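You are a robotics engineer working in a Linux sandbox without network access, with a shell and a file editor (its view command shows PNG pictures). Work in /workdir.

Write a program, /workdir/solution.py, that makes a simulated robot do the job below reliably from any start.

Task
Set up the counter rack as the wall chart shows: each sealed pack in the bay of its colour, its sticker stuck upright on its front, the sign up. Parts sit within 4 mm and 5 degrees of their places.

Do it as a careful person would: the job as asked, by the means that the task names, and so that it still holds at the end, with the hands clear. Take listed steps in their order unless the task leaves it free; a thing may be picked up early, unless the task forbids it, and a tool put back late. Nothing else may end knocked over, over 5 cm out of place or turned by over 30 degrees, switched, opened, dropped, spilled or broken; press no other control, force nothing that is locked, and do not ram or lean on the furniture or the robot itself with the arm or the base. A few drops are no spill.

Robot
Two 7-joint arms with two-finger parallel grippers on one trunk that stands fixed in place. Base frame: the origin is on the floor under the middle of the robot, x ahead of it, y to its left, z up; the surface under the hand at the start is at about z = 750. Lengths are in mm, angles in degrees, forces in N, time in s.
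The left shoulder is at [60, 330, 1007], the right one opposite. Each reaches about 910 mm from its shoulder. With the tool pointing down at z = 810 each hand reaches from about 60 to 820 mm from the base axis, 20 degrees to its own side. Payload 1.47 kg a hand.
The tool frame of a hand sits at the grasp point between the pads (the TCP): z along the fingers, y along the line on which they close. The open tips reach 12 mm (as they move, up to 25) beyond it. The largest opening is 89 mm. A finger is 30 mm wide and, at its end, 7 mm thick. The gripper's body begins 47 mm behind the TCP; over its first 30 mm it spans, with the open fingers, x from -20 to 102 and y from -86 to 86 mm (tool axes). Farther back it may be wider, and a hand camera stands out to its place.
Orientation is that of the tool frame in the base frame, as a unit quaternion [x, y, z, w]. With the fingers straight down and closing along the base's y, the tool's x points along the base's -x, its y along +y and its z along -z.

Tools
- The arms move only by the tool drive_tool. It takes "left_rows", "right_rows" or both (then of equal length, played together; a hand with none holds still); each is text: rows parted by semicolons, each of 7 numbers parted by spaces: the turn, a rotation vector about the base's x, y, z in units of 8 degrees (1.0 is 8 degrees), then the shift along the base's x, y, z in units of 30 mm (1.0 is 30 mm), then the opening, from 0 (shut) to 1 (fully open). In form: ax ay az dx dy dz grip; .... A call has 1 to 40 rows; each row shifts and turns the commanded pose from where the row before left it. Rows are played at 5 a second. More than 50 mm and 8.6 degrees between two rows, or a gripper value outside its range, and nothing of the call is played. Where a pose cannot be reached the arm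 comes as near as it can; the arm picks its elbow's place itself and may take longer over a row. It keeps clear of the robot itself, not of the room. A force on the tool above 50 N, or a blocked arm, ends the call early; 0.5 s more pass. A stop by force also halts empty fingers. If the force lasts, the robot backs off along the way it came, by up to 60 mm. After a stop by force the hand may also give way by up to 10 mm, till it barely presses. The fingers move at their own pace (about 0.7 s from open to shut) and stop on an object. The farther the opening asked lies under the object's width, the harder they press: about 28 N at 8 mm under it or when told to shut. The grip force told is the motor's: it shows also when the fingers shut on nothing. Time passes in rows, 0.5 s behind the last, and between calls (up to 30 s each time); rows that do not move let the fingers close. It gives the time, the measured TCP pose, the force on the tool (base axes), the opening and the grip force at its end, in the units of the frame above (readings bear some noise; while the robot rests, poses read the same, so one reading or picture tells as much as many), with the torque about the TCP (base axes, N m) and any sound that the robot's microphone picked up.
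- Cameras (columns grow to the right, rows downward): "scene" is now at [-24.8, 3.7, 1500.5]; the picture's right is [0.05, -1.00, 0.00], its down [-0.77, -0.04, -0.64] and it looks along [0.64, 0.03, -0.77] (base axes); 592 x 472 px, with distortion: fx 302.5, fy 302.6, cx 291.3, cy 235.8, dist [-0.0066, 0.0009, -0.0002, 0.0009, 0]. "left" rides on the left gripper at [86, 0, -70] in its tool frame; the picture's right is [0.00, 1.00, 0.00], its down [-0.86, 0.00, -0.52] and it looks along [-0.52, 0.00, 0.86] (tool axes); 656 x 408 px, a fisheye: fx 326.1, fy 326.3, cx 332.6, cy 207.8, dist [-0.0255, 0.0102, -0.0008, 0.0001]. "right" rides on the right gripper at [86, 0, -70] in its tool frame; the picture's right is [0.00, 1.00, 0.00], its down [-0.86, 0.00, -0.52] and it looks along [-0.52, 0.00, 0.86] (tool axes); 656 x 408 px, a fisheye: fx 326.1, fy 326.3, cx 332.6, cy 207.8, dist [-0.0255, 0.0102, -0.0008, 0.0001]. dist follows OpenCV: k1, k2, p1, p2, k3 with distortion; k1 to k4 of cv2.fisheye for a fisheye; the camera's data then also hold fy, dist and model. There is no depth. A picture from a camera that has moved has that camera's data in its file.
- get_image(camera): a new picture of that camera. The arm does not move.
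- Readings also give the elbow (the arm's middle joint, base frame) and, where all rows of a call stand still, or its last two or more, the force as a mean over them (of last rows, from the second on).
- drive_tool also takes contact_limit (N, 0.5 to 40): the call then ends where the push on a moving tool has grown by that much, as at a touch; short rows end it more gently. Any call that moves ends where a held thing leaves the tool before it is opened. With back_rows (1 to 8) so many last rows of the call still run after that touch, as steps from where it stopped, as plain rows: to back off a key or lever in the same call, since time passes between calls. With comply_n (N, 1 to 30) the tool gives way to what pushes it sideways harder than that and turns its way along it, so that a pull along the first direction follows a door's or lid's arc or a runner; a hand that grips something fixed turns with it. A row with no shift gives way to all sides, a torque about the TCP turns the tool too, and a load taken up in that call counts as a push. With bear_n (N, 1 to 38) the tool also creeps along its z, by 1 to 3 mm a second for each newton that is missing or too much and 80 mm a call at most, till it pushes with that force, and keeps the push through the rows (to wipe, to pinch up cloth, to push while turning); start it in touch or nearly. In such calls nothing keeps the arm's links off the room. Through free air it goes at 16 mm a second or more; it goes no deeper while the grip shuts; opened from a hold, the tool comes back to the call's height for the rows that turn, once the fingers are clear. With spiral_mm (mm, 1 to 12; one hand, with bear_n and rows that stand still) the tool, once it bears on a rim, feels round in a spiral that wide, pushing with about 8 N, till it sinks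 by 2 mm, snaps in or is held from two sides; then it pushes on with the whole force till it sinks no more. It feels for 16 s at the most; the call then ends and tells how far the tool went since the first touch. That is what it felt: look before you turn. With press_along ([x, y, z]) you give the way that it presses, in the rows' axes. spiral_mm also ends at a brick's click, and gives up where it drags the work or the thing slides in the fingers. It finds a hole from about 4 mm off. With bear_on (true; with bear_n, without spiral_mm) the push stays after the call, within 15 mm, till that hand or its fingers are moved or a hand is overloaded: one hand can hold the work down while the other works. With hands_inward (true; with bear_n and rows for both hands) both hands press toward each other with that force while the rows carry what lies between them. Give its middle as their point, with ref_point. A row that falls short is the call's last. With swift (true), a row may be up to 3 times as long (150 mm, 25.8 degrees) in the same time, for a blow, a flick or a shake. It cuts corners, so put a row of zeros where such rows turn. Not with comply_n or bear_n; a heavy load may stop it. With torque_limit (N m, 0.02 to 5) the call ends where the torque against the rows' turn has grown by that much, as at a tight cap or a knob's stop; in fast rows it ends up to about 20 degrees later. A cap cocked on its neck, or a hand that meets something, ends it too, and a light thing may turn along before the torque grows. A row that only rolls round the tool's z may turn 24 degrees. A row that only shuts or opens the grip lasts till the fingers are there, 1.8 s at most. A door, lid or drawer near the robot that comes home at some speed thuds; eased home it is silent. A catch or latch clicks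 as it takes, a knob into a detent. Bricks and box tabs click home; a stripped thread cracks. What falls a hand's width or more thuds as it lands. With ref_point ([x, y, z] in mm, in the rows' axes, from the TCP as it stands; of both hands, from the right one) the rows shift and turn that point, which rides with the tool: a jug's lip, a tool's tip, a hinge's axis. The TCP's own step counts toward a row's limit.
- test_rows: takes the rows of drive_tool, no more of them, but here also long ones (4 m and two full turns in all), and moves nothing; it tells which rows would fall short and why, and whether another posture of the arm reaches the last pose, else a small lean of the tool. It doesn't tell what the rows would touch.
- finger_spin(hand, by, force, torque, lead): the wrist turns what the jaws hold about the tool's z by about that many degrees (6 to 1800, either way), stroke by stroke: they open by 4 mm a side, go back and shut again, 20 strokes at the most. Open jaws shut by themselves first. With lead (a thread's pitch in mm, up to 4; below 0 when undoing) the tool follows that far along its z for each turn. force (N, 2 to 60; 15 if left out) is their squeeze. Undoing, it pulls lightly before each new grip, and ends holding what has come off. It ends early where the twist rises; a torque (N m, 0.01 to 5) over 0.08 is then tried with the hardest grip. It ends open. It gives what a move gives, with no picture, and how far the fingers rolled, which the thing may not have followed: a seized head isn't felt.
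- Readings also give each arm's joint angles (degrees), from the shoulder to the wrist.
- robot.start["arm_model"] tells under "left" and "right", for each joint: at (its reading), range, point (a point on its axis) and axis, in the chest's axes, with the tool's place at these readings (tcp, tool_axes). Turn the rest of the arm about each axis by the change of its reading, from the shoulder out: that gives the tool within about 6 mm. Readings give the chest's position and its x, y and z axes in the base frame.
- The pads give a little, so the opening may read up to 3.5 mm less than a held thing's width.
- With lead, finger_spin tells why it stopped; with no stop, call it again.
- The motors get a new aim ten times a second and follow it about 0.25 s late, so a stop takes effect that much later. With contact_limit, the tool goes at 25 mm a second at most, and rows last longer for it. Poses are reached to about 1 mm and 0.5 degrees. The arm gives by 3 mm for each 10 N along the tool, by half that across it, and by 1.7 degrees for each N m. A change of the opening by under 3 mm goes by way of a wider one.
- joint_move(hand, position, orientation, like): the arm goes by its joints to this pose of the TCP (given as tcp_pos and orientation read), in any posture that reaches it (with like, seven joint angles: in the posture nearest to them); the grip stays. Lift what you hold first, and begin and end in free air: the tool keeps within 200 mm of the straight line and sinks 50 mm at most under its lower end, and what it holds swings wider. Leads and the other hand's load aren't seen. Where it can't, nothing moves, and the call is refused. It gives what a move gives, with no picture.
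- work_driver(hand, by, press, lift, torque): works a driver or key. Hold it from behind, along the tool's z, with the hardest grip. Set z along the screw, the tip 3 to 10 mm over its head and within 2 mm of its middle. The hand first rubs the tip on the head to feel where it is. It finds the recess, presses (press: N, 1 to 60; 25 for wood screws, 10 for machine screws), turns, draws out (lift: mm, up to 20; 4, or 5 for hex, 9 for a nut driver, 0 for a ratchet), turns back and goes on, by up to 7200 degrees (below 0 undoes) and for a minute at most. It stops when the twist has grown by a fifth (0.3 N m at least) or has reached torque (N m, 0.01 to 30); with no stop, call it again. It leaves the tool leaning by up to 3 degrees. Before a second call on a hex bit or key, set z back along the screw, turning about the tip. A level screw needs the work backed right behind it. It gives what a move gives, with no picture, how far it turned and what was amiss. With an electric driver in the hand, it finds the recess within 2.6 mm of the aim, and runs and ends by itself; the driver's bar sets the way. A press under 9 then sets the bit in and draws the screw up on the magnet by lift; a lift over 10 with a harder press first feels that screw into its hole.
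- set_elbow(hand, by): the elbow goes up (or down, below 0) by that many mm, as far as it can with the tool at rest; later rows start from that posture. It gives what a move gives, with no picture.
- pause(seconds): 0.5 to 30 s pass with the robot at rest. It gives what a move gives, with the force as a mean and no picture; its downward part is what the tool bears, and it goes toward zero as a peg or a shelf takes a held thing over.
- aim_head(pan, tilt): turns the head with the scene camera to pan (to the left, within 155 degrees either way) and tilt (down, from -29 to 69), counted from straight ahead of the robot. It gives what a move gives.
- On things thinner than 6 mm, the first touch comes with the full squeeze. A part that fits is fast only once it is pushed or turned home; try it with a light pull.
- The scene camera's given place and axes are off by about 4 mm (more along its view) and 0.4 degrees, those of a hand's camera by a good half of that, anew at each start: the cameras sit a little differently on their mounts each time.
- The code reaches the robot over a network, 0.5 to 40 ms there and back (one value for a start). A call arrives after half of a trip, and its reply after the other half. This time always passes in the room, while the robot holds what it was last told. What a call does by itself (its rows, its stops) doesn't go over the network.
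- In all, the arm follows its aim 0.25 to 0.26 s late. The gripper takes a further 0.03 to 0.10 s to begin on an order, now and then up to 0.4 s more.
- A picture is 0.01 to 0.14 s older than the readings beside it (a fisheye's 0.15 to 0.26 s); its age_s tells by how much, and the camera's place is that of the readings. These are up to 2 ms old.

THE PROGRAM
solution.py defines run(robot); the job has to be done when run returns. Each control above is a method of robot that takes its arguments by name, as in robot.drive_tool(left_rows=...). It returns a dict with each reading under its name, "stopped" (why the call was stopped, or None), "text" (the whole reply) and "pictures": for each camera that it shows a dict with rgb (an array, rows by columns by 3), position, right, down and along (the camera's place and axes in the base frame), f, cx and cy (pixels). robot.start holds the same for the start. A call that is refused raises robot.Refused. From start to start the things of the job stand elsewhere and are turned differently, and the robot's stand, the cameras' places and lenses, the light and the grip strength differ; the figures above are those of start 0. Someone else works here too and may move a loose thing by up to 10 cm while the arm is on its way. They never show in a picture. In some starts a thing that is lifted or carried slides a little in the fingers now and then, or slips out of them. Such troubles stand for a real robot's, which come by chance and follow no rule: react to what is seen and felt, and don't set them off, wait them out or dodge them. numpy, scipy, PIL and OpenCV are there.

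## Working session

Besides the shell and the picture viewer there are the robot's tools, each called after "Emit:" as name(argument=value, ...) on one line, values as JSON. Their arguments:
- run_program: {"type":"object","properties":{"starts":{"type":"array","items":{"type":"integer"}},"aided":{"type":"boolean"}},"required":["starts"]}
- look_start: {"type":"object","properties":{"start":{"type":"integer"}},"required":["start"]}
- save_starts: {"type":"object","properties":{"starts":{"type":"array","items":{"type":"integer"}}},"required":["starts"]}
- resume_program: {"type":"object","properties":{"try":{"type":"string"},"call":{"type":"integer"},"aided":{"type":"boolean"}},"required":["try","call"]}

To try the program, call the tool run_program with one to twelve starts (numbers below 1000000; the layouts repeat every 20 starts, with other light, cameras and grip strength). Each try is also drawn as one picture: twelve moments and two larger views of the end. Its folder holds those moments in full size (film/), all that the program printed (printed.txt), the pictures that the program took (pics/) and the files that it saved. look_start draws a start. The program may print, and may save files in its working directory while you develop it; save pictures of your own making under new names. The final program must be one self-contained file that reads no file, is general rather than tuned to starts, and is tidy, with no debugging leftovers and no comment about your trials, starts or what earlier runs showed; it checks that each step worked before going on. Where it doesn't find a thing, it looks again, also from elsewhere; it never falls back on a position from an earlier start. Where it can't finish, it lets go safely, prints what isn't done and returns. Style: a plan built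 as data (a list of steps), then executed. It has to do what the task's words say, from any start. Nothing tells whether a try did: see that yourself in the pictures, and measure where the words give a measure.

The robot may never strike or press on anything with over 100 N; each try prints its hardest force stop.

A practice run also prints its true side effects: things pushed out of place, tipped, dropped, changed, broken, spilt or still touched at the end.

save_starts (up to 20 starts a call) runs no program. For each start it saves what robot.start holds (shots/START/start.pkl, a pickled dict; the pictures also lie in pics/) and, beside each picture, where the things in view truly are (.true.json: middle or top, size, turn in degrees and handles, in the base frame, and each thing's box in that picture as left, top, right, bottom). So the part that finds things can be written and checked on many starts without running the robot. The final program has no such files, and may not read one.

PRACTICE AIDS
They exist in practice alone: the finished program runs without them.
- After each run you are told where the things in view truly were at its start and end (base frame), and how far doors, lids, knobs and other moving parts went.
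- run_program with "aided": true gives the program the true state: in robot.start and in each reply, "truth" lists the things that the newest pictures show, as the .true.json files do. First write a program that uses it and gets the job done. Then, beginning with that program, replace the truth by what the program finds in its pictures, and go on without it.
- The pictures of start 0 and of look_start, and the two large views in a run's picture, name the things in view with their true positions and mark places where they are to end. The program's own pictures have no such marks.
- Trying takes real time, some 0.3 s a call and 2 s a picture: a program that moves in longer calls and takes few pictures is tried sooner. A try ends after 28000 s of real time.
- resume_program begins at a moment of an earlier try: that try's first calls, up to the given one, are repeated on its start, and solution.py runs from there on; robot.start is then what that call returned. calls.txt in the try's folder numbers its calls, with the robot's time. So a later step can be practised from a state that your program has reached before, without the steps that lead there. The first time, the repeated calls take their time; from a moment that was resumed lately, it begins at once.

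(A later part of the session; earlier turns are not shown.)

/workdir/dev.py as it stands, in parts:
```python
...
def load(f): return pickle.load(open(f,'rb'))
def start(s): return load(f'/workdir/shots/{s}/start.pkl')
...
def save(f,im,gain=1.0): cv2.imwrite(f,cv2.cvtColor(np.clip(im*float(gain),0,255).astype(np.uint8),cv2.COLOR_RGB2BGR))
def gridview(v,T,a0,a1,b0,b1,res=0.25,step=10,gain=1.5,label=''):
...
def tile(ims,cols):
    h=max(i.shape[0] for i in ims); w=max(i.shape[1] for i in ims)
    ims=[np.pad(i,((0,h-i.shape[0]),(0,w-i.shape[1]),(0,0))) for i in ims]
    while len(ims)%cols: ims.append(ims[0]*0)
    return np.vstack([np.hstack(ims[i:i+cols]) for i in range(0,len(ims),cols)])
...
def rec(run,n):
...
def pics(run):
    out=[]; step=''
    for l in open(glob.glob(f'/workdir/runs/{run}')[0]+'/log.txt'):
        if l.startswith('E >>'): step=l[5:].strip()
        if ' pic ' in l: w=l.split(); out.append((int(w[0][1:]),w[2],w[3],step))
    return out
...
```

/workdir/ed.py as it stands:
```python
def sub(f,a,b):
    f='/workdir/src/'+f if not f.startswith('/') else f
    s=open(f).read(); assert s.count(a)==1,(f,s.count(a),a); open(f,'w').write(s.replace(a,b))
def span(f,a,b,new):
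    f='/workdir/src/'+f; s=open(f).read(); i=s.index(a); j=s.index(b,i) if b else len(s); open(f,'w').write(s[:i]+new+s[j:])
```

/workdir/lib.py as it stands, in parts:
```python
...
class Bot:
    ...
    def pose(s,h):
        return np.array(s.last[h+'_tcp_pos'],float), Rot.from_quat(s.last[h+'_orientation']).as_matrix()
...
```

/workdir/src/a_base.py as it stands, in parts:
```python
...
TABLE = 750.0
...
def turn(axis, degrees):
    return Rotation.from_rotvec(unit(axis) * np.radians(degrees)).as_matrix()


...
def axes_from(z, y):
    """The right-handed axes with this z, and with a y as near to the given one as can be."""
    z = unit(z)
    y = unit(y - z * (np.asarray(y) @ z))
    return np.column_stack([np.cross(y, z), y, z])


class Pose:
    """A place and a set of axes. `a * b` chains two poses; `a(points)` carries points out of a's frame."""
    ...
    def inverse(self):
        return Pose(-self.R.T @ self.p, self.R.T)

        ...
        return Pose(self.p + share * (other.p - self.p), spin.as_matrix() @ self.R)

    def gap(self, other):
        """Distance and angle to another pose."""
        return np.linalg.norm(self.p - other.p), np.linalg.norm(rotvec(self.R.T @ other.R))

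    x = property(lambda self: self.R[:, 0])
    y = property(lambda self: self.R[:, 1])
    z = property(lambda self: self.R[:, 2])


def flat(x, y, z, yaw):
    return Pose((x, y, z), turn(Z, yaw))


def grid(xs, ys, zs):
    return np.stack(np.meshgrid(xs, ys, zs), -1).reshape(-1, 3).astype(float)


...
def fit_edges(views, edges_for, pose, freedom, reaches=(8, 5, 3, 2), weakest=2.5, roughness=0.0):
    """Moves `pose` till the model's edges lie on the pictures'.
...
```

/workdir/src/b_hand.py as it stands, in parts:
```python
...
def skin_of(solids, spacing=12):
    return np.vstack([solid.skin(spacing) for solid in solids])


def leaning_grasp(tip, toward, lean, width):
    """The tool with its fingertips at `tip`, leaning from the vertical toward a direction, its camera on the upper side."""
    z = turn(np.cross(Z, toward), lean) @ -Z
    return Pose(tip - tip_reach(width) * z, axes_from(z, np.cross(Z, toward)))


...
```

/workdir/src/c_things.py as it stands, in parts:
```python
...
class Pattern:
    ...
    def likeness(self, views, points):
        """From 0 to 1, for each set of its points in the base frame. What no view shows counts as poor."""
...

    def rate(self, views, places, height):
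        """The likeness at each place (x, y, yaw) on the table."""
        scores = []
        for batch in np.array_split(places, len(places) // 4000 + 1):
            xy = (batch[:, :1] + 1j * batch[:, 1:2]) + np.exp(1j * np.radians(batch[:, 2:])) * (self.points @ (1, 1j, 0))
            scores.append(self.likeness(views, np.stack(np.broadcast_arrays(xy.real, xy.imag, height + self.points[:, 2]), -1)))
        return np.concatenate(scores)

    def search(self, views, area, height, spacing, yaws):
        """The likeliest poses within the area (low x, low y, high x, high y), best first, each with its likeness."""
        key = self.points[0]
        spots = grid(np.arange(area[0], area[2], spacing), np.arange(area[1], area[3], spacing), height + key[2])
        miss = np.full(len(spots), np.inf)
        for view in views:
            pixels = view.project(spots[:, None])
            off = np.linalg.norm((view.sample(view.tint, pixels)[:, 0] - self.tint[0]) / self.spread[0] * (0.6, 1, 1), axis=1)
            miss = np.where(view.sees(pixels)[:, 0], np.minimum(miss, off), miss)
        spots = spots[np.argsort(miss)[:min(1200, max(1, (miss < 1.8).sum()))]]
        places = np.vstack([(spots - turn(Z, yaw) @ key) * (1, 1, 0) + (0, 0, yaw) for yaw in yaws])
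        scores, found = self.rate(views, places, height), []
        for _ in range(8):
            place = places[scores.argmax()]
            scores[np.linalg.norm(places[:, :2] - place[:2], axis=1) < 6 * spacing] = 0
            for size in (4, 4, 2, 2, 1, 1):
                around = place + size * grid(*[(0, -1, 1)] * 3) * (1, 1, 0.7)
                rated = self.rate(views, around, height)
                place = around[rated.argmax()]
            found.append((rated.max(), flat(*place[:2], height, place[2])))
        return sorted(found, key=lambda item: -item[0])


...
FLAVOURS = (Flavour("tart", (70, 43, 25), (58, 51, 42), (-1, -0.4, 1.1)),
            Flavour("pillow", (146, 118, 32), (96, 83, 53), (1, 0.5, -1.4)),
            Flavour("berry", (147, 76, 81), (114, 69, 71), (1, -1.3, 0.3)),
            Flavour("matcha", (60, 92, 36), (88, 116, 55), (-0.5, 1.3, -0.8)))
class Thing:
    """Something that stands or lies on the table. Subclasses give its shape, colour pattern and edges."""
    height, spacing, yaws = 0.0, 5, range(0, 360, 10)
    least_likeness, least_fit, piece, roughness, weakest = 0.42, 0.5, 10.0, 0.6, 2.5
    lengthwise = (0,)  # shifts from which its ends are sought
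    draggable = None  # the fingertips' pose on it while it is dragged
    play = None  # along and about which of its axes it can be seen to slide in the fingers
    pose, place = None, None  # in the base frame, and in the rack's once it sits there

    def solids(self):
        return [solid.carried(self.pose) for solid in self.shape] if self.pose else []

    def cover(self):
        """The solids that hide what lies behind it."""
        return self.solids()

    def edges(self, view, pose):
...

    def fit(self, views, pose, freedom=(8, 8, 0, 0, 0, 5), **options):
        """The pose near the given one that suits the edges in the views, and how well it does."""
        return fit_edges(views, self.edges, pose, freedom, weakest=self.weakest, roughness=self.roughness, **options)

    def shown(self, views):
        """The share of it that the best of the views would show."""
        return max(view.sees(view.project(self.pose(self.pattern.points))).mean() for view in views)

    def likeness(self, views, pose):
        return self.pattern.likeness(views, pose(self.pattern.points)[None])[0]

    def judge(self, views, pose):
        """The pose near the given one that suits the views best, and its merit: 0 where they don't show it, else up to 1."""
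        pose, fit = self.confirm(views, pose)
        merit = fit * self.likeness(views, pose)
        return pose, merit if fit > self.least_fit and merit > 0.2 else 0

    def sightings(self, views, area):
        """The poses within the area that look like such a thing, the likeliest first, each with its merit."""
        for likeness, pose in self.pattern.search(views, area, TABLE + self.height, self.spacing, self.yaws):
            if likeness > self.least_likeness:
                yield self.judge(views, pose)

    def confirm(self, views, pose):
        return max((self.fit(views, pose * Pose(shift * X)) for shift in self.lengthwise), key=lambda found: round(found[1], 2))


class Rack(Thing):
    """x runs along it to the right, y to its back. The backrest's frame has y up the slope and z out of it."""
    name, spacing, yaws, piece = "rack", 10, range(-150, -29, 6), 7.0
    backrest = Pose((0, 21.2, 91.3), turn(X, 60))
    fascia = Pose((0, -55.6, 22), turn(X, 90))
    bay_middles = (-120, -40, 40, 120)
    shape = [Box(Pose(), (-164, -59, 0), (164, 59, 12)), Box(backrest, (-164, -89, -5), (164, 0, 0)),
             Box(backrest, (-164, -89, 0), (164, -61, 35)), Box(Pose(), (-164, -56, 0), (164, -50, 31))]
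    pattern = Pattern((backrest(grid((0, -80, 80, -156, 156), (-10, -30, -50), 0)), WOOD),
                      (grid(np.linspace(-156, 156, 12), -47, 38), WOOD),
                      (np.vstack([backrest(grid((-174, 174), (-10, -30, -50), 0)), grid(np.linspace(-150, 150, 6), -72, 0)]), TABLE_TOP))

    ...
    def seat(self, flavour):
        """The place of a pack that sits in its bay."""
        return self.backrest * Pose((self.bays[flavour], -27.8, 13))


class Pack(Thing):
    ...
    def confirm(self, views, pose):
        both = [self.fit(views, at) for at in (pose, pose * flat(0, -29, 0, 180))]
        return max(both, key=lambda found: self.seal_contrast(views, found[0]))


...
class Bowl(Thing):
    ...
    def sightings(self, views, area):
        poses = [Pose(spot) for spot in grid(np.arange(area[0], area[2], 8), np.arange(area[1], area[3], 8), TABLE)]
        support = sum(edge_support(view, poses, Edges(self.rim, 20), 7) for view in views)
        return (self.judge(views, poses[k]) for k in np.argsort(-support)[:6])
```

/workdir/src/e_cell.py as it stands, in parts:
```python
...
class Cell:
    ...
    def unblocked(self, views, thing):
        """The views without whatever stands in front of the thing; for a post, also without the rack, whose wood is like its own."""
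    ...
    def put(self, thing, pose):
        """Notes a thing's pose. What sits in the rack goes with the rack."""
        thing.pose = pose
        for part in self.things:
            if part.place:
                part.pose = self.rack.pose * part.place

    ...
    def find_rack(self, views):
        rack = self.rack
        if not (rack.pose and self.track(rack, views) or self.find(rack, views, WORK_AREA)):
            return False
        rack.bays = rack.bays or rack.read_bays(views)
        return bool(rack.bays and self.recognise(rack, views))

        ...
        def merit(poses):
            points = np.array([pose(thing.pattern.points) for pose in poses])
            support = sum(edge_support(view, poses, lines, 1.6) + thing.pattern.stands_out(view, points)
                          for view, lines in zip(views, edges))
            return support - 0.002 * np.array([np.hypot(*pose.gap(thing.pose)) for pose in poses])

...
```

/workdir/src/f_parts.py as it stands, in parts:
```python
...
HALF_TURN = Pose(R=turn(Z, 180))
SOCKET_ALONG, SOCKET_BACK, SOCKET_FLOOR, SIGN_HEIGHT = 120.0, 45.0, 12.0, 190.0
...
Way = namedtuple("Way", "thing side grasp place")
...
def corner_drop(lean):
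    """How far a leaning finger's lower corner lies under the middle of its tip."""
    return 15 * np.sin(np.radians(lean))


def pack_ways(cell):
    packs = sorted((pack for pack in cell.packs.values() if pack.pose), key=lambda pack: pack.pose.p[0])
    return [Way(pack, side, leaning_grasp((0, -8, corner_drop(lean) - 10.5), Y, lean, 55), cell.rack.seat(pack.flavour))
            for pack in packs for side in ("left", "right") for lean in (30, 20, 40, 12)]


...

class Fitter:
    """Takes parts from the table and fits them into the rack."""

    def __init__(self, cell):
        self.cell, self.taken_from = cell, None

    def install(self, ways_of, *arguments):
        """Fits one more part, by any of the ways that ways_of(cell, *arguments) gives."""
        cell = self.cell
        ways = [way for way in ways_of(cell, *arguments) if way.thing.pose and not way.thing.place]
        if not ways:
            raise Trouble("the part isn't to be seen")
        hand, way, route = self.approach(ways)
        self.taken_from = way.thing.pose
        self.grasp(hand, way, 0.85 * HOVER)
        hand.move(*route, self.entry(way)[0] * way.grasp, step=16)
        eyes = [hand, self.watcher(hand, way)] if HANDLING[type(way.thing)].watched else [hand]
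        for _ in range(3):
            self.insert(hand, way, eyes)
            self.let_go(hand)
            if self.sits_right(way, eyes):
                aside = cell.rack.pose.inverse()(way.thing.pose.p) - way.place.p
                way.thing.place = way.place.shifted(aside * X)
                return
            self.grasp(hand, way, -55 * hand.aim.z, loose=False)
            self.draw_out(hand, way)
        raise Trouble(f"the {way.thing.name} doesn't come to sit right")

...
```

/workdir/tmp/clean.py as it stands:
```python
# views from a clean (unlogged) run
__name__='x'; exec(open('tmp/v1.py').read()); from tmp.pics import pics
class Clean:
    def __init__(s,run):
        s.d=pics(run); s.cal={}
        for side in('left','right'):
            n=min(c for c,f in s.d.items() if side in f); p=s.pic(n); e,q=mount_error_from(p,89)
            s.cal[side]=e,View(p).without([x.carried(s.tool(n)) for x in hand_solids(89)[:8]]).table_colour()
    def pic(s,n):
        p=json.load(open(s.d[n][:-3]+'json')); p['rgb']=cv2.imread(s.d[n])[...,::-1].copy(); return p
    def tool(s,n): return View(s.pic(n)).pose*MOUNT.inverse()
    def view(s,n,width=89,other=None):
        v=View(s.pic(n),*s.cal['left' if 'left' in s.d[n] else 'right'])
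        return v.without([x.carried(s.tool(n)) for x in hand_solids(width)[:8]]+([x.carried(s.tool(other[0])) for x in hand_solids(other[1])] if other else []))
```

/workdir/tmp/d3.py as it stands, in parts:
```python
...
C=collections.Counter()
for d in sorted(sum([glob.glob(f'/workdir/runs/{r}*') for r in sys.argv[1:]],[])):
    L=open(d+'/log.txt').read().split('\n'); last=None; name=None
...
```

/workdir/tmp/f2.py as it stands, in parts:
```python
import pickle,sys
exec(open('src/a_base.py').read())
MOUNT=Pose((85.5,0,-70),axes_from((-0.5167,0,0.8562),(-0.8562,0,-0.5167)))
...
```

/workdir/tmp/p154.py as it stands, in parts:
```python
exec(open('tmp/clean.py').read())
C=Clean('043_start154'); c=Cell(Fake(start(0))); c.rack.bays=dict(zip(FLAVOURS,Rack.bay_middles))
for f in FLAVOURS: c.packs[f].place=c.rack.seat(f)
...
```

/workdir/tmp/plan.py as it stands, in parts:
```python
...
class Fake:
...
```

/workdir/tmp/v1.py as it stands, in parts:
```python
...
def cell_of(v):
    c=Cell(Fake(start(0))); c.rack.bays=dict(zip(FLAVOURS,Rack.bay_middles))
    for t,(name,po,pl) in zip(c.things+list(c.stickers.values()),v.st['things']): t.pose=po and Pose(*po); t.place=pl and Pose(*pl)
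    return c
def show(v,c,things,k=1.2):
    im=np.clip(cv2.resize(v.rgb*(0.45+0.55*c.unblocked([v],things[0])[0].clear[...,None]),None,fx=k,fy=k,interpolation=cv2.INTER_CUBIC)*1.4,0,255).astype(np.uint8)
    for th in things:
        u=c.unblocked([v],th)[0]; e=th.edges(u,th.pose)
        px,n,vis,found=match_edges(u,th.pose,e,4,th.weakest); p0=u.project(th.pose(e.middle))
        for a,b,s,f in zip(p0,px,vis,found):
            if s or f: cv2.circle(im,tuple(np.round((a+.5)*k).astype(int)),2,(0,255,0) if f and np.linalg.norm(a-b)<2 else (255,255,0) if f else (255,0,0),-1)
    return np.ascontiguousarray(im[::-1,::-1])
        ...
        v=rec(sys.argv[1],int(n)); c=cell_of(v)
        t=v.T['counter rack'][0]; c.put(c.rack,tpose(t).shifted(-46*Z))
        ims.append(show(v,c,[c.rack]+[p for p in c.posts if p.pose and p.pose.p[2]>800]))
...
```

View /workdir/tmp/o.png

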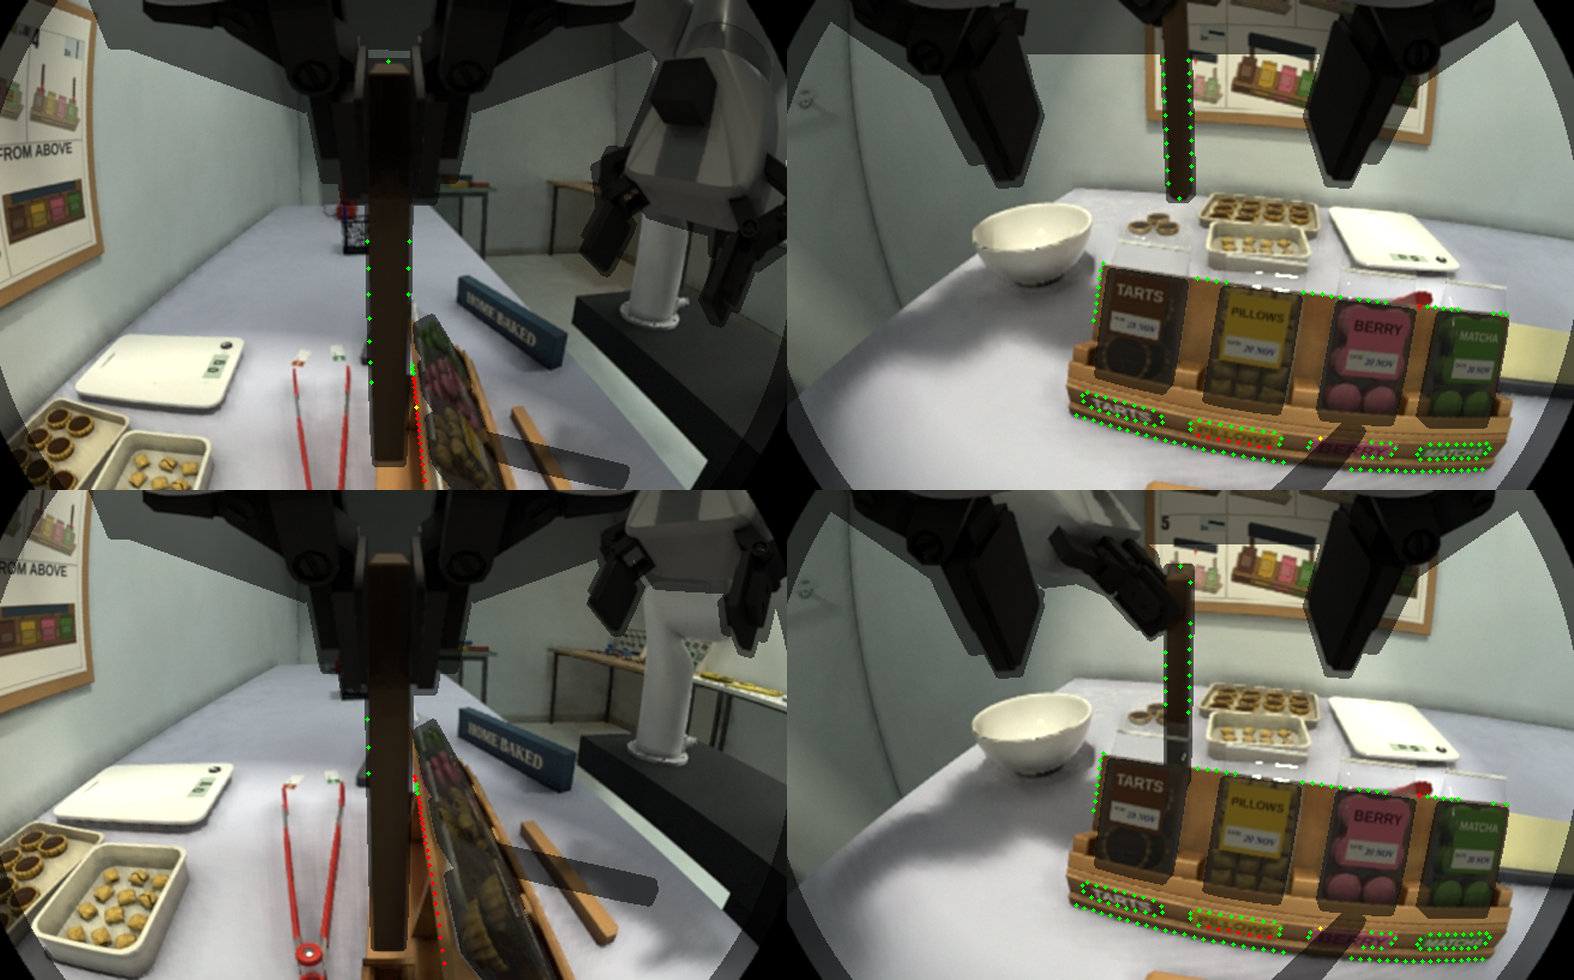

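```bash
cd /workdir && cat > tmp/p154b.py <<'EOF'
exec(open('tmp/clean.py').read())
C=Clean('043_start154'); c=Cell(Fake(start(0))); c.rack.bays=dict(zip(FLAVOURS,Rack.bay_middles))
for f in FLAVOURS: c.packs[f].place=c.rack.seat(f)
T=flat(527,-38.6,750,-93); c.put(c.rack,T); post=c.posts[0]; c.posts[1].pose=flat(428,-34,757,-125+90)
c.sign.pose=flat(378,-326,776,17+90); c.stand.pose=flat(557,-339,750,-100); c.bowl.pose=Pose((670,270,750))
V=[C.view(n) for n in(291,296,300)]
for dx in(0,-4,4,-8,8,-11,11,15):
    c.put(c.rack,T*Pose(dx*X)); U=c.unblocked(V,c.rack); p,f=c.rack.confirm(U,c.rack.pose); print(dx,(T.inverse()*p).p,'fit %.2f like %.2f'%(f,c.rack.likeness(U,p)))
c.put(c.rack,T); U=c.unblocked(V,c.rack)
for p,m in c.rack.sightings(U,np.r_[T.p[:2]-130,T.p[:2]+130]): print('sight',(T.inverse()*p).p,m)
print(c.find_rack(V),(T.inverse()*c.rack.pose).p)
ims=[show(v,c,[c.rack],1) for v in V]
W=[C.view(318,14,(320,89)),C.view(320,89,(318,14))]
for dx in(0,-4,4,-8,8,-11,11,15):
    c.put(c.rack,T*Pose(dx*X)); U=c.unblocked(W,c.rack); p,f=c.rack.confirm(U,c.rack.pose); print(dx,(T.inverse()*p).p,'fit %.2f like %.2f'%(f,c.rack.likeness(U,p)))
save('tmp/o.png',tile(ims,3))
EOF
OMP_NUM_THREADS=1 ./py tmp/p154b.py
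```

```text
0 [1.08 0.51 0.  ] fit 0.83 like 0.68
-4 [1.   0.51 0.  ] fit 0.82 like 0.67
4 [0.99 0.49 0.  ] fit 0.83 like 0.68
-8 [1.77 0.52 0.  ] fit 0.82 like 0.64
8 [-0.76  0.53  0.  ] fit 0.76 like 0.67
-11 [1.49 0.52 0.  ] fit 0.82 like 0.61
11 [0.62 0.52 0.  ] fit 0.79 like 0.66
15 [0.76 0.52 0.  ] fit 0.76 like 0.64
sight [10.19  0.55  0.  ] 0.47718416569451333
sight [79.06  0.65  0.  ] 0.3868442454805232
sight [-80.2    0.44   0.  ] 0.3008568119305231
sight [-52.89 -52.23   0.  ] 0
True [10.17  0.59  0.  ]
0 [ 0.19 -0.25  0.  ] fit 0.77 like 0.70
-4 [ 0.11 -0.25  0.  ] fit 0.77 like 0.68
4 [ 0.2  -0.23  0.  ] fit 0.78 like 0.66
-8 [-11.94  -0.3    0.  ] fit 0.61 like 0.46
8 [ 0.15 -0.23  0.  ] fit 0.77 like 0.68
-11 [-12.   -0.3   0. ] fit 0.61 like 0.47
11 [11.8  -0.21  0.  ] fit 0.63 like 0.55
15 [11.82 -0.21  0.  ] fit 0.63 like 0.52
```

View /workdir/tmp/o.png

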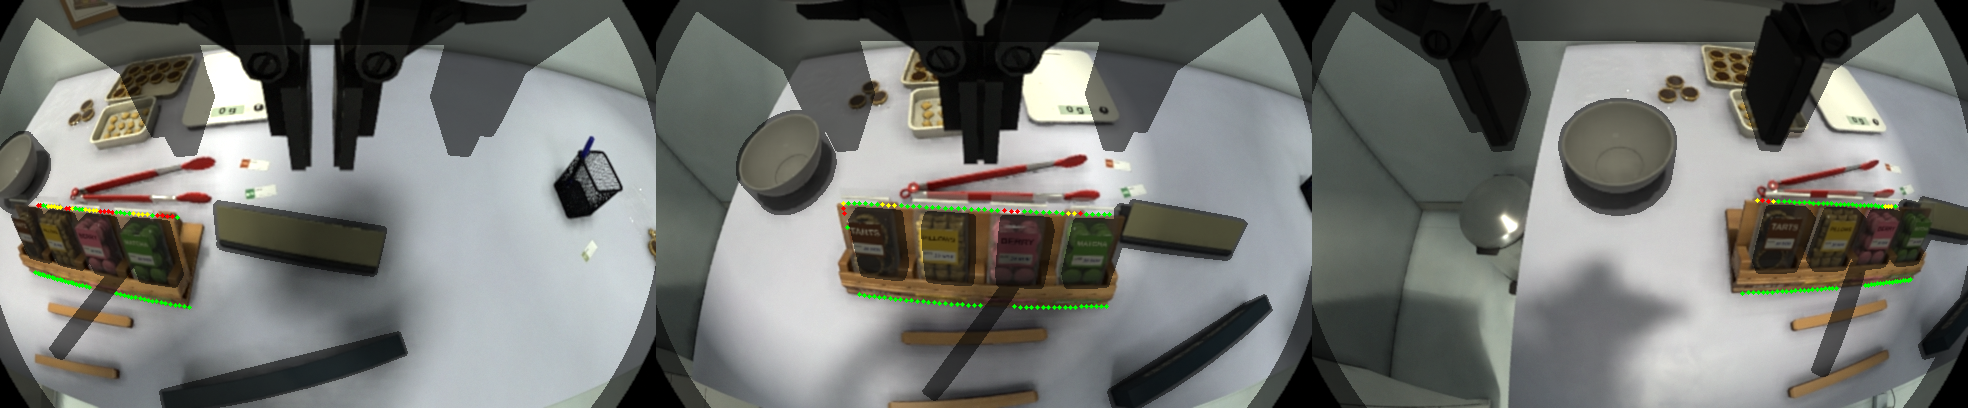

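```bash
cd /workdir && sed -n '/^def rec/,/^def [a-q]/p' dev.py | head -30; grep " pic " runs/040_start135/log.txt | awk '{print $3,$4}' | sort | uniq -c; cat > tmp/rk.py <<'EOF'
__name__='x'; exec(open('tmp/v1.py').read())
import time
out=[]
for d in sorted(sum([glob.glob(f'/workdir/runs/{r}*') for r in sys.argv[2:]],[])):
    run=d.split('/')[-1]; L=[l.split() for l in open(d+'/log.txt')]; group=[]
    for l in L:
        if len(l)>3 and l[1]=='pic': group.append((int(l[0][1:]),l[3]))
        elif l[:3]==['E','recog','rack'] and group:
            who=group[-1][1]; g=[n for n,w in group if w==who][-3:]; group=[]
            V=[rec(run,n) for n in g]; c=cell_of(V[-1]); ts=[v.T['counter rack'][0] for v in V if 'counter rack' in v.T]
            if not ts or c.rack.pose is None: continue
            T=c.rack.pose; T=T*Pose((T.inverse()(ts[0]['centre']))*X); row=[]
            for base in (0,-11,11):
                c.put(c.rack,T*Pose(base*X)); U=c.unblocked(V,c.rack); r=[]
                for dx in ((0,-11,11) if base==0 else (0,-base)):
                    p,f=c.rack.fit(U,c.rack.pose*Pose(dx*X)); r.append(((T.inverse()*p).p[0],f,c.rack.likeness(U,p)))
                row+=r
            out.append((run,g,who,sum(bool(p.place) for p in c.packs.values()),np.array(row)))
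pickle.dump(out,open(sys.argv[1],'wb'))
EOF
(OMP_NUM_THREADS=1 timeout 570 ./py tmp/rk.py tmp/rk1.pkl 040_start12 040_start130 040_start131 040_start132 040_start133 040_start134 & OMP_NUM_THREADS=1 timeout 570 ./py tmp/rk.py tmp/rk2.pkl 040_start135 040_start136 040_start138 040_start139 039_start120 039_start121 039_start122 039_start127; wait); ls -la tmp/rk*.pkl
```

```text
def rec(run,n):
    p,t,rd,c,st=load(glob.glob(f'/workdir/runs/{run}')[0]+'/%03d.pkl'%n); m,W,ld=st['hands'][c]
    o='left' if c=='right' else 'right'
    v=View(p,Pose(*m) if m else Pose(),W); raw=copy.copy(v)
    v=v.without([b.carried(rpose(rd,c)) for b in hand_solids(rd[c+'_grip_width'])[:8]]+[b.carried(rpose(rd,o)) for b in hand_solids(rd[o+'_grip_width'])])
    v.T={}
    for x in t or []: v.T.setdefault(x['name'],[]).append(x)
    v.rd,v.side,v.st=rd,c,st; v.things={}
    for name,po,pl in st['things']: v.things.setdefault(name,[]).append(po and Pose(*po))
    return v
def im8(v,gain=1.2): return np.ascontiguousarray(np.clip(v.rgb[::-1,::-1]*gain,0,255).astype(np.uint8))
      1 l approach/drag/look
      5 l approach/hover/look
      4 l carry_out/survey/look
      1 l drag/hover/look
     14 l insert/measure/look
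      5 l lies_between_fingers/look
      7 l sits_right/look
      8 l spot/look/look
      3 r approach/hover/look
      2 r carry_out/survey/look
      4 r fetch/peel/look
      4 r find_on_liner/look
      6 r insert/measure/look
      3 r lies_between_fingers/look
      3 r sits_right/look
-rw-r--r-- 1 agent agent 56112 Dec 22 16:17 tmp/rk1.pkl
-rw-r--r-- 1 agent agent 58233 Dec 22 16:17 tmp/rk2.pkl
```

```bash
cd /workdir && cat > tmp/rk_s.py <<'EOF'
import pickle,numpy as np,collections
np.set_printoptions(suppress=True,precision=2,linewidth=170)
D=pickle.load(open('tmp/rk1.pkl','rb'))+pickle.load(open('tmp/rk2.pkl','rb'))
G=collections.defaultdict(list)
for run,g,who,n,r in D: G[who,len(g),n==4].append((run,g,r))
for k,v in sorted(G.items()):
    R=np.array([r for _,_,r in v]); m=R[...,1]*R[...,2]
    print(k,len(v),'err at true: max %.1f'%abs(R[:,0,0]).max(),'merit',np.percentile(m[:,0],(0,50)))
    bad=abs(R[:,1:3,0])>4; ratio=(m[:,1:3]/m[:,:1])[bad]; fr=(R[:,1:3,1]/R[:,:1,1])[bad]
    print('    false starts that stay false %d/%d'%(bad.sum(),bad.size), 'merit ratio',np.percentile(ratio,(50,90,100)) if bad.any() else '','fit ratio',np.percentile(fr,(50,90,100)) if bad.any() else '')
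    st=abs(R[:,[3,5],0])>4; ratio=(m[:,[4,6]]/m[:,[3,5]])[st]; fr=(R[:,[4,6],1]/R[:,[3,5],1])[st]
    print('    believed false, stays %d/%d'%(st.sum(),st.size),'gain of true',np.percentile(ratio,(0,10,50)) if st.any() else '','fit',np.percentile(fr,(0,10,50)) if st.any() else '','true start ends wrong',(abs(R[:,[4,6],0])[st]>4).sum())
EOF
python3 tmp/rk_s.py
```

```text
('carry_out/survey/look', 3, False) 1 err at true: max 1.7 merit [0.63 0.63]
    false starts that stay false 0/2 merit ratio  fit ratio 
    believed false, stays 0/2 gain of true  fit  true start ends wrong 0
('carry_out/survey/look', 3, True) 4 err at true: max 1.9 merit [0.56 0.62]
    false starts that stay false 4/8 merit ratio [0.68 0.9  0.93] fit ratio [0.85 0.92 0.95]
    believed false, stays 2/8 gain of true [1.53 1.57 1.75] fit [1.05 1.05 1.06] true start ends wrong 0
('insert/measure/look', 1, False) 130 err at true: max 1.5 merit [0.26 0.54]
    false starts that stay false 226/260 merit ratio [0.5  0.64 0.75] fit ratio [0.67 0.75 0.97]
    believed false, stays 234/260 gain of true [1.16 1.51 1.9 ] fit [0.97 1.23 1.43] true start ends wrong 0
('insert/measure/look', 2, True) 96 err at true: max 2.0 merit [0.4  0.55]
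    false starts that stay false 157/192 merit ratio [0.51 0.66 0.9 ] fit ratio [0.73 0.79 0.87]
    believed false, stays 143/192 gain of true [1.14 1.4  1.85] fit [1.07 1.13 1.21] true start ends wrong 0
('sits_right/look', 1, False) 76 err at true: max 1.8 merit [0.27 0.64]
    false starts that stay false 115/152 merit ratio [0.52 0.6  0.87] fit ratio [0.67 0.76 0.88]
    believed false, stays 116/152 gain of true [1.1 1.6 1.9] fit [1.04 1.23 1.43] true start ends wrong 0
('sits_right/look', 2, True) 48 err at true: max 2.1 merit [0.35 0.51]
    false starts that stay false 90/96 merit ratio [0.52 0.64 0.71] fit ratio [0.7  0.78 0.84]
    believed false, stays 70/96 gain of true [1.04 1.37 1.77] fit [1.   1.12 1.2 ] true start ends wrong 1
('spot/look/look', 1, True) 128 err at true: max 2.3 merit [0.42 0.56]
    false starts that stay false 190/256 merit ratio [0.71 0.81 0.98] fit ratio [0.8  0.85 0.98]
    believed false, stays 179/256 gain of true [0.91 1.03 1.32] fit [0.98 1.15 1.22] true start ends wrong 0
```

```bash
cd /workdir && cat > tmp/ps.py <<'EOF'
__name__='x'; exec(open('tmp/v1.py').read())
rng=np.random.default_rng(0); out={}
for d in sorted(sum([glob.glob(f'/workdir/runs/{r}*') for r in sys.argv[1:]],[])):
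    run=d.split('/')[-1]; L=[l.split() for l in open(d+'/log.txt')]
    P=[(int(l[0][1:]),l[3]) for l in L if len(l)>3 and l[1]=='pic']
    groups=[[n for n,w in P if 'survey' in w][:3]]+[[n] for n,w in P if 'hover' in w]
    for g in groups:
        V=[rec(run,n) for n in g]; c=cell_of(rec(run,[n for n,w in P if n>g[-1]][0]) if len(g)>1 else V[0])
        for th,nm in [(c.sign,'shop sign')]+[(p,'sign post') for p in c.posts]:
            ts=[t for v in V for t in v.T.get(nm,[])]
            if not ts or th.pose is None or th.place: continue
            t=min(ts,key=lambda t:np.linalg.norm(th.pose.p-t['centre']))
            if np.linalg.norm(th.pose.p-t['centre'])>15: continue
            U=c.unblocked(V,th)
            if th.shown(U)<0.5: continue
            T=th.pose*Pose(th.pose.inverse()(t['centre'])*X); s=T*Pose(rng.uniform(-8,8)*X)
            F=[th.fit(U,s*Pose(k*X)) for k in th.lengthwise]
            a=max(F,key=lambda f:round(f[1],2)); b=max(F,key=lambda f:round(f[1]*th.likeness(U,f[0]),2))
            out.setdefault((th.name,len(g)),[]).append([abs((T.inverse()*x[0]).p[0]) for x in(a,b)])
for k,v in out.items(): print(k,len(v),'by fit',np.percentile(np.array(v)[:,0],(50,90,99,100)),'by merit',np.percentile(np.array(v)[:,1],(50,90,99,100)))
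EOF
(OMP_NUM_THREADS=1 timeout 570 ./py tmp/ps.py 040 037_start11 > tmp/a.txt & OMP_NUM_THREADS=1 timeout 570 ./py tmp/ps.py 039 037_start10 > tmp/b.txt; wait); cat tmp/a.txt tmp/b.txt
```

```text
('sign', 3) 22 by fit [0.94 3.04 3.6  3.62] by merit [0.94 3.04 3.6  3.62]
('post', 3) 44 by fit [0.93 3.02 3.47 3.63] by merit [0.93 3.06 3.47 3.63]
('post', 1) 128 by fit [1.01 2.36 4.   7.71] by merit [1.02 2.36 4.   7.71]
('sign', 1) 27 by fit [0.83 1.9  2.85 3.04] by merit [0.83 1.9  2.83 3.02]
('sign', 3) 10 by fit [2.14 3.59 3.64 3.64] by merit [1.58 3.59 3.64 3.64]
('post', 3) 20 by fit [1.52 2.38 2.73 2.77] by merit [1.52 2.38 2.73 2.77]
('post', 1) 54 by fit [0.83 1.82 4.2  6.  ] by merit [0.83 1.82 4.2  6.  ]
('sign', 1) 11 by fit [0.61 1.47 1.89 1.94] by merit [0.61 1.47 1.89 1.94]
```

```bash
cd /workdir && cat tmp/d3.py | head -20; OMP_NUM_THREADS=1 ./py tmp/d3.py 041 2>&1 | grep -v pack | cut -c1-200 | head -50
```

```text
exec(open('dev.py').read())
import re,collections
C=collections.Counter()
for d in sorted(sum([glob.glob(f'/workdir/runs/{r}*') for r in sys.argv[1:]],[])):
    L=open(d+'/log.txt').read().split('\n'); last=None; name=None
    for i,l in enumerate(L):
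        if ' pic ' in l: last=int(l.split()[0][1:])
        m=re.match(r'E DROP (.*?) (\d+) \[(.*)\]',l)
        if m:
            name=m[1]; nm={'post':'sign post','sign':'shop sign'}.get(name) or 'sealed %s pack'%NAMES[name.split()[0]]
            after={}; ns=[int(x.split()[0][1:]) for x in L[i:] if ' pic ' in x][:3]
            for n in ns:
                for t in load(d+'/%03d.pkl'%n)[1] or []:
                    if t['name']==nm and t['centre'][2]!=847: after[tuple(np.round(t['centre'],-1))]=t
            ok=after and all(t['centre'][2] in(757,763,776) and t['tilt']==(90 if name=='post' else 0) for t in after.values())
            C[name.split()[-1],bool(ok)]+=1
            if not ok: print(d[-12:],name,m[2],m[3],ns,' '.join('%s y%d t%d'%(np.int_(t['centre']),t['yaw'],t['tilt']) for t in after.values()))
    print('   ',d[-8:],[l[5:90] for l in L if l.startswith('E >>') and ': ' in l and 'dropped' not in l and 'Not done' not in l][:3])
print(C)
/041_start10 sign 13  575. -147.  869. [657, 662, 666] [ 562 -170  809] y-39 t19
/041_start14 sign 16  455. -233.  920. [687, 693, 698] [ 399 -253  762] y145 t90
/041_start16 post 11 484.  21. 868. [373, 377, 380] [155  34  53] y-175 t90 [502 -46 757] y-102 t90
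/041_start16 post 10 513. -20. 877. [433, 437, 440] [155  34  53] y-175 t90 [494 -15 757] y-80 t90
/041_start16 post 14 531.  -1. 914. [483, 487, 490] [155  34  53] y-175 t90 [280 141   7] y8 t90
    _start16 ["stand the left post: the part isn't to be seen", "stand the left post: the part isn't to be seen", "stand the left post: the part isn't to be seen"]
s/041_start4 post 14 571.  66. 859. [416, 420, 423] [238  52   7] y-81 t90 [566  14 757] y4 t90
s/041_start4 post 12 607.  35. 908. [442, 447, 451] [238  52   7] y-81 t90 [556  40 757] y163 t90
s/041_start4 post 12 583.  65. 871. [469, 474, 477] [238  52   7] y-81 t90 [569  41 757] y-18 t90
s/041_start4 post 15 608.  79. 903. [520, 524, 527] [238  52   7] y-81 t90 [521  51 757] y90 t90
```

```bash
cd /workdir && cat > tmp/e.py <<'EOF'
from ed import *
sub('c_things.py','''        return max((self.fit(views, pose * Pose(shift * X)) for shift in self.lengthwise), key=lambda found: round(found[1], 2))
''','''        fits = [self.fit(views, pose * Pose(shift * X)) for shift in self.lengthwise]
        return max(fits, key=lambda found: round(found[1] * self.likeness(views, found[0]), 2))
''')
sub('c_things.py','''    name, spacing, yaws, piece = "rack", 10, range(-150, -29, 6), 7.0
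''','''    name, spacing, yaws, piece, lengthwise = "rack", 10, range(-150, -29, 6), 7.0, (0, -11, 11)
''')
span('f_parts.py','def pack_ways(cell):','class Fitter:','''def from_either_end(cell, way):
    """The way and its like from the part's other end; first the one by which the part is turned less."""
    other = way._replace(grasp=HALF_TURN * way.grasp, place=way.place * HALF_TURN)
    return sorted((way, other), key=lambda each: each.thing.pose.gap(cell.rack.pose * each.place)[1])


def waiting(things):
    return [thing for thing in things if thing.pose and not thing.place]


def pack_ways(cell):
    return [Way(pack, side, leaning_grasp((0, -8, corner_drop(lean) - 10.5), Y, lean, 55), cell.rack.seat(pack.flavour))
            for pack in sorted(waiting(cell.packs.values()), key=lambda pack: pack.pose.p[0])
            for side in ("left", "right") for lean in (30, 20, 40, 12)]


def post_ways(cell, along):
    hands = [("left", axes_from(-X, Y)), ("right", axes_from(X, -Y))]
    ways = [Way(post, side, leaning_grasp((50, 0, corner_drop(lean) - 5), X, lean, 14), Pose((along, SOCKET_BACK, SOCKET_FLOOR + 85), axes))
            for side, axes in (hands if along < 0 else hands[::-1]) for lean in (45, 35) for post in waiting(cell.posts)]
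    return [each for way in ways for each in from_either_end(cell, way)]


def sign_ways(cell):
    ways = [Way(sign, side, leaning_grasp((0, 0, 26 - depth), toward, lean, 23), Pose((0, SOCKET_BACK, SIGN_HEIGHT)))
            for sign in waiting([cell.sign]) for side, toward in (("right", X), ("left", -X)) for lean, depth in ((45, 28), (50, 22), (35, 30))]
    return [each for way in ways for each in from_either_end(cell, way)]


''')
sub('f_parts.py','''        cell = self.cell
        ways = [way for way in ways_of(cell, *arguments) if way.thing.pose and not way.thing.place]
''','''        cell, ways = self.cell, ways_of(self.cell, *arguments)
''')
EOF
PYTHONPATH=. python3 tmp/e.py; cat > tmp/s1.py <<'EOF'
exec(open('tmp/clean.py').read())
C=Clean('043_start155'); ims=[]
def face(c,yaw,pitch): return Pose(c,turn(Z,yaw)@turn(Y,-pitch))*Pose(11.5*Z)
for n in(339,345): ims.append(gridview(C.view(n),face((668,-244,805),0,19.3),-150,150,-45,45,res=0.4,step=20,gain=1.6,label=str(n)))
for n in(687,693): ims.append(gridview(rec('041_start14',n),face((399,-253,761.5),145,0),-150,150,-45,45,res=0.4,step=20,gain=1.6,label=str(n)))
v=C.view(320 if 320 in C.d else 331)
W=Clean('043_start154'); print([ (n,f[-9:-4]) for n,f in W.d.items() if n>480])
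for n in [n for n,f in W.d.items() if 'left' in f][-2:]:
    ims.append(gridview(W.view(n),flat(573,-41,940,-93)*Pose(-11.5*Y,turn(X,90)),-150,150,-45,45,res=0.4,step=20,gain=1.6,label=str(n)))
save('tmp/o.png',tile(ims,2))
EOF
OMP_NUM_THREADS=1 ./py tmp/s1.py
```

```text
[(486, 'right'), (491, 'right'), (498, 'right'), (500, '_left'), (503, 'right'), (505, '_left'), (510, 'right'), (512, '_left')]
```

View /workdir/tmp/o.png

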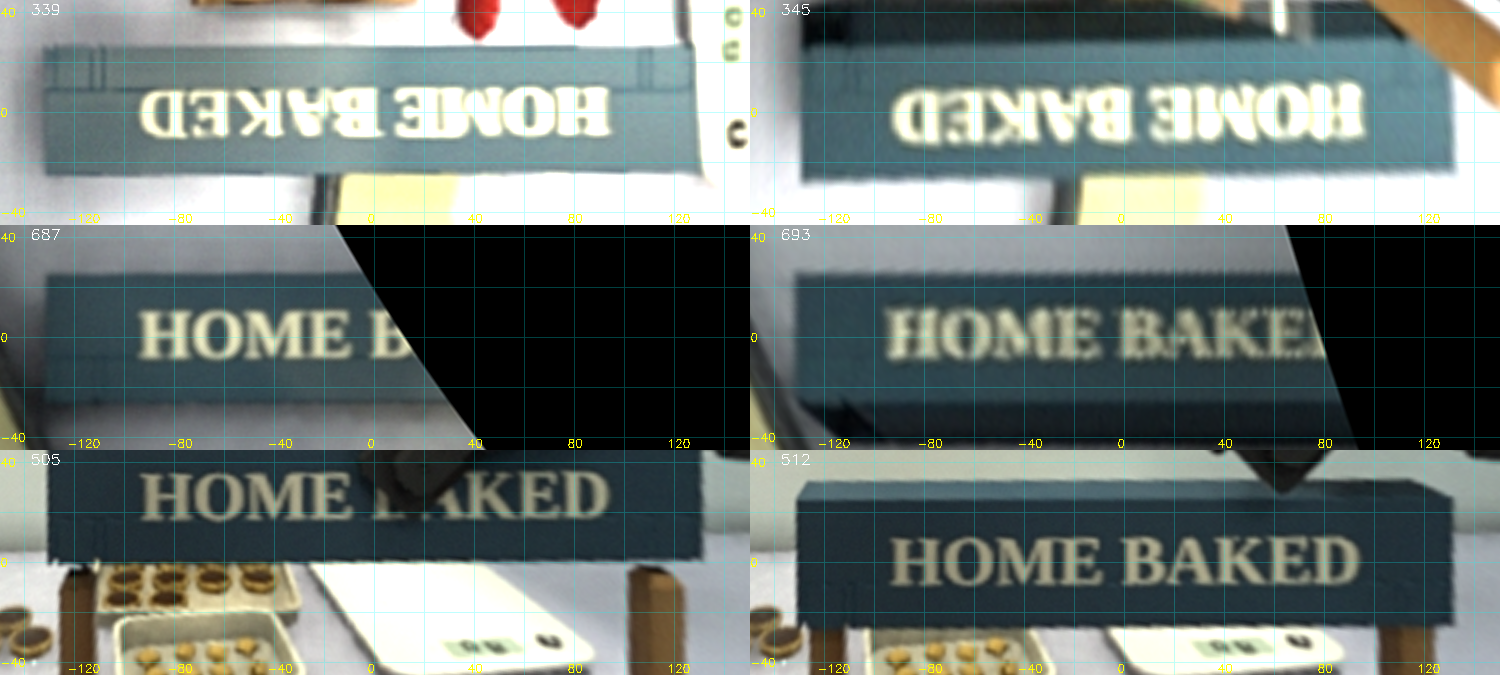

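```bash
cd /workdir && mkdir -p tmp/src_043b && cp src/*.py tmp/src_043b/ && cat > tmp/e.py <<'EOF'
from ed import *
sub('a_base.py','''    z = property(lambda self: self.R[:, 2])
''','''    z = property(lambda self: self.R[:, 2])
    is_level = property(lambda self: self.R[2, 2] > 0.9999)
''')
span('c_things.py','    def rate(self, views, places, height):','        miss = np.full(len(spots), np.inf)','''    def rate(self, views, places, lie):
        """The likeness at each place (x, y, yaw) on the table."""
        scores, points = [], lie(self.points)
        for batch in np.array_split(places, len(places) // 4000 + 1):
            xy = (batch[:, :1] + 1j * batch[:, 1:2]) + np.exp(1j * np.radians(batch[:, 2:])) * (points @ (1, 1j, 0))
            scores.append(self.likeness(views, np.stack(np.broadcast_arrays(xy.real, xy.imag, TABLE + points[:, 2]), -1)))
        return np.concatenate(scores)

    def search(self, views, area, lie, spacing, yaws):
        """The likeliest poses within the area (low x, low y, high x, high y), best first, each with its likeness.

        `lie` is the thing's pose over its place on the table."""
        key = lie(self.points[0])
        spots = grid(np.arange(area[0], area[2], spacing), np.arange(area[1], area[3], spacing), TABLE + key[2])
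''')
sub('c_things.py','self.rate(views, places, height), []','self.rate(views, places, lie), []')
sub('c_things.py','self.rate(views, around, height)','self.rate(views, around, lie)')
sub('c_things.py','flat(*place[:2], height, place[2])))','flat(*place[:2], TABLE, place[2]) * lie))')
sub('c_things.py','''    pose, place = None, None  # in the base frame, and in the rack's once it sits there
''','''    tilts = ()  # the axes and angles by which it may lean on something once it has fallen
    pose, place, fallen = None, None, False  # its pose is in the base frame; its place, once it sits there, in the rack's
''')
span('c_things.py','    def fit(self, views, pose, freedom=(8, 8, 0, 0, 0, 5), **options):','    def shown(self','''    def fit(self, views, pose, freedom=None, **options):
        """The pose near the given one that suits the edges in the views, and how well it does."""
        freedom = (8, 8, 0, 0, 0, 5) if freedom is None and pose.is_level else (8, 8, 5, 5, 5, 5) if freedom is None else freedom
        return fit_edges(views, self.edges, pose, freedom, weakest=self.weakest, roughness=self.roughness, **options)

''')
span('c_things.py','    def sightings(self, views, area):\n        """The poses','    def confirm','''    def sightings(self, views, area, tilt=np.eye(3)):
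        """The poses within the area that look like such a thing, the likeliest first, each with its merit."""
        lie = Pose(-(skin_of(self.shape, 1000) @ tilt[2]).min() * Z, tilt)
        for likeness, pose in self.pattern.search(views, area, lie, self.spacing, self.yaws):
            if likeness > self.least_likeness:
                yield self.judge(views, pose)

''')
EOF
PYTHONPATH=. python3 tmp/e.py; grep -n "height" src/*.py | cut -c1-170; cat > tmp/t.py <<'EOF'
exec(open('dev.py').read())
for t in (Rack,Pack,Post,Sign,Stand): print(t.name if t is not Pack else 'pack',-skin_of(t.shape,1000)[:,2].min(),t.height)
EOF
./py tmp/t.py
```

```text
src/b_hand.py:39:    def __init__(self, pose, radius, height):
src/b_hand.py:40:        self.pose, self.radius, self.height = pose, radius, height
src/b_hand.py:43:        return Drum(pose * self.pose, self.radius, self.height)
src/b_hand.py:47:        beyond = np.stack([np.hypot(points[:, 0], points[:, 1]) - self.radius, points[:, 2] - self.height], -1)
src/b_hand.py:51:        return self.pose(np.vstack([ring(self.radius, z, int(7 * self.radius / spacing)) for z in (0, self.height)]))
src/c_things.py:112:    height, spacing, yaws = 0.0, 5, range(0, 360, 10)
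src/c_things.py:207:    height, yaws, least_fit, roughness, weakest = 13.0, range(0, 360, 12), 0.4, 0.9, 1.2
src/c_things.py:249:    name, height, yaws, lengthwise, play = "post", 7.0, range(0, 180, 4), (0, -10, 10), (0, 0, 1, 0, 1, 0)
src/c_things.py:267:    name, height, spacing, yaws = "sign", 26.0, 7, range(0, 180, 4)
src/d_control.py:155:    def aloft(self, pose, height, joints):
src/d_control.py:156:        """The pose at that height at least, drawn in toward the shoulder as far as the arm needs it."""
src/d_control.py:157:        pose = pose.shifted(max(0, height - pose.p[2]) * Z)
src/e_cell.py:162:        height = max([TABLE + 150, *skin_of([TABLE_SOLID, *self.obstacles()], 3000)[:, 2]]) + 125
src/e_cell.py:163:        if hand.aim.p[2] < height - 5:
src/e_cell.py:164:            hand.drive(hand.aloft(hand.aim, height, hand.joints)[0], step=35)
src/e_cell.py:165:        if hand.pose.p[2] < height - 30:
src/e_cell.py:167:        hand.swing(*hand.aloft(goal, height, joints))
src/e_cell.py:191:        obstacles, heights = [TABLE_SOLID, *self.obstacles(*but)], []
src/e_cell.py:196:            heights.append(pose.p[2] + lift)
src/e_cell.py:197:        heights = ndimage.maximum_filter1d(heights, 5)
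src/e_cell.py:198:        heights = np.minimum(np.maximum.accumulate(heights), np.maximum.accumulate(heights[::-1])[::-1])
src/e_cell.py:199:        return [pose.shifted((height - pose.p[2]) * Z) for pose, height in zip(poses, heights)]
src/f_parts.py:123:        lying = [way for way in ways if way.thing.draggable and way.thing.pose.p[2] < TABLE + way.thing.height + 3]
src/g_stickers.py:44:    def fingertip(face, x, y, height):
src/g_stickers.py:48:        return face * Pose((x, y, height) - axes @ (-15, 0, tip_reach(0)), axes)
rack -0.0 0.0
pack 13.0 13.0
post 7.0 7.0
sign 26.0 26.0
sticker stand -0.0 0.0
```

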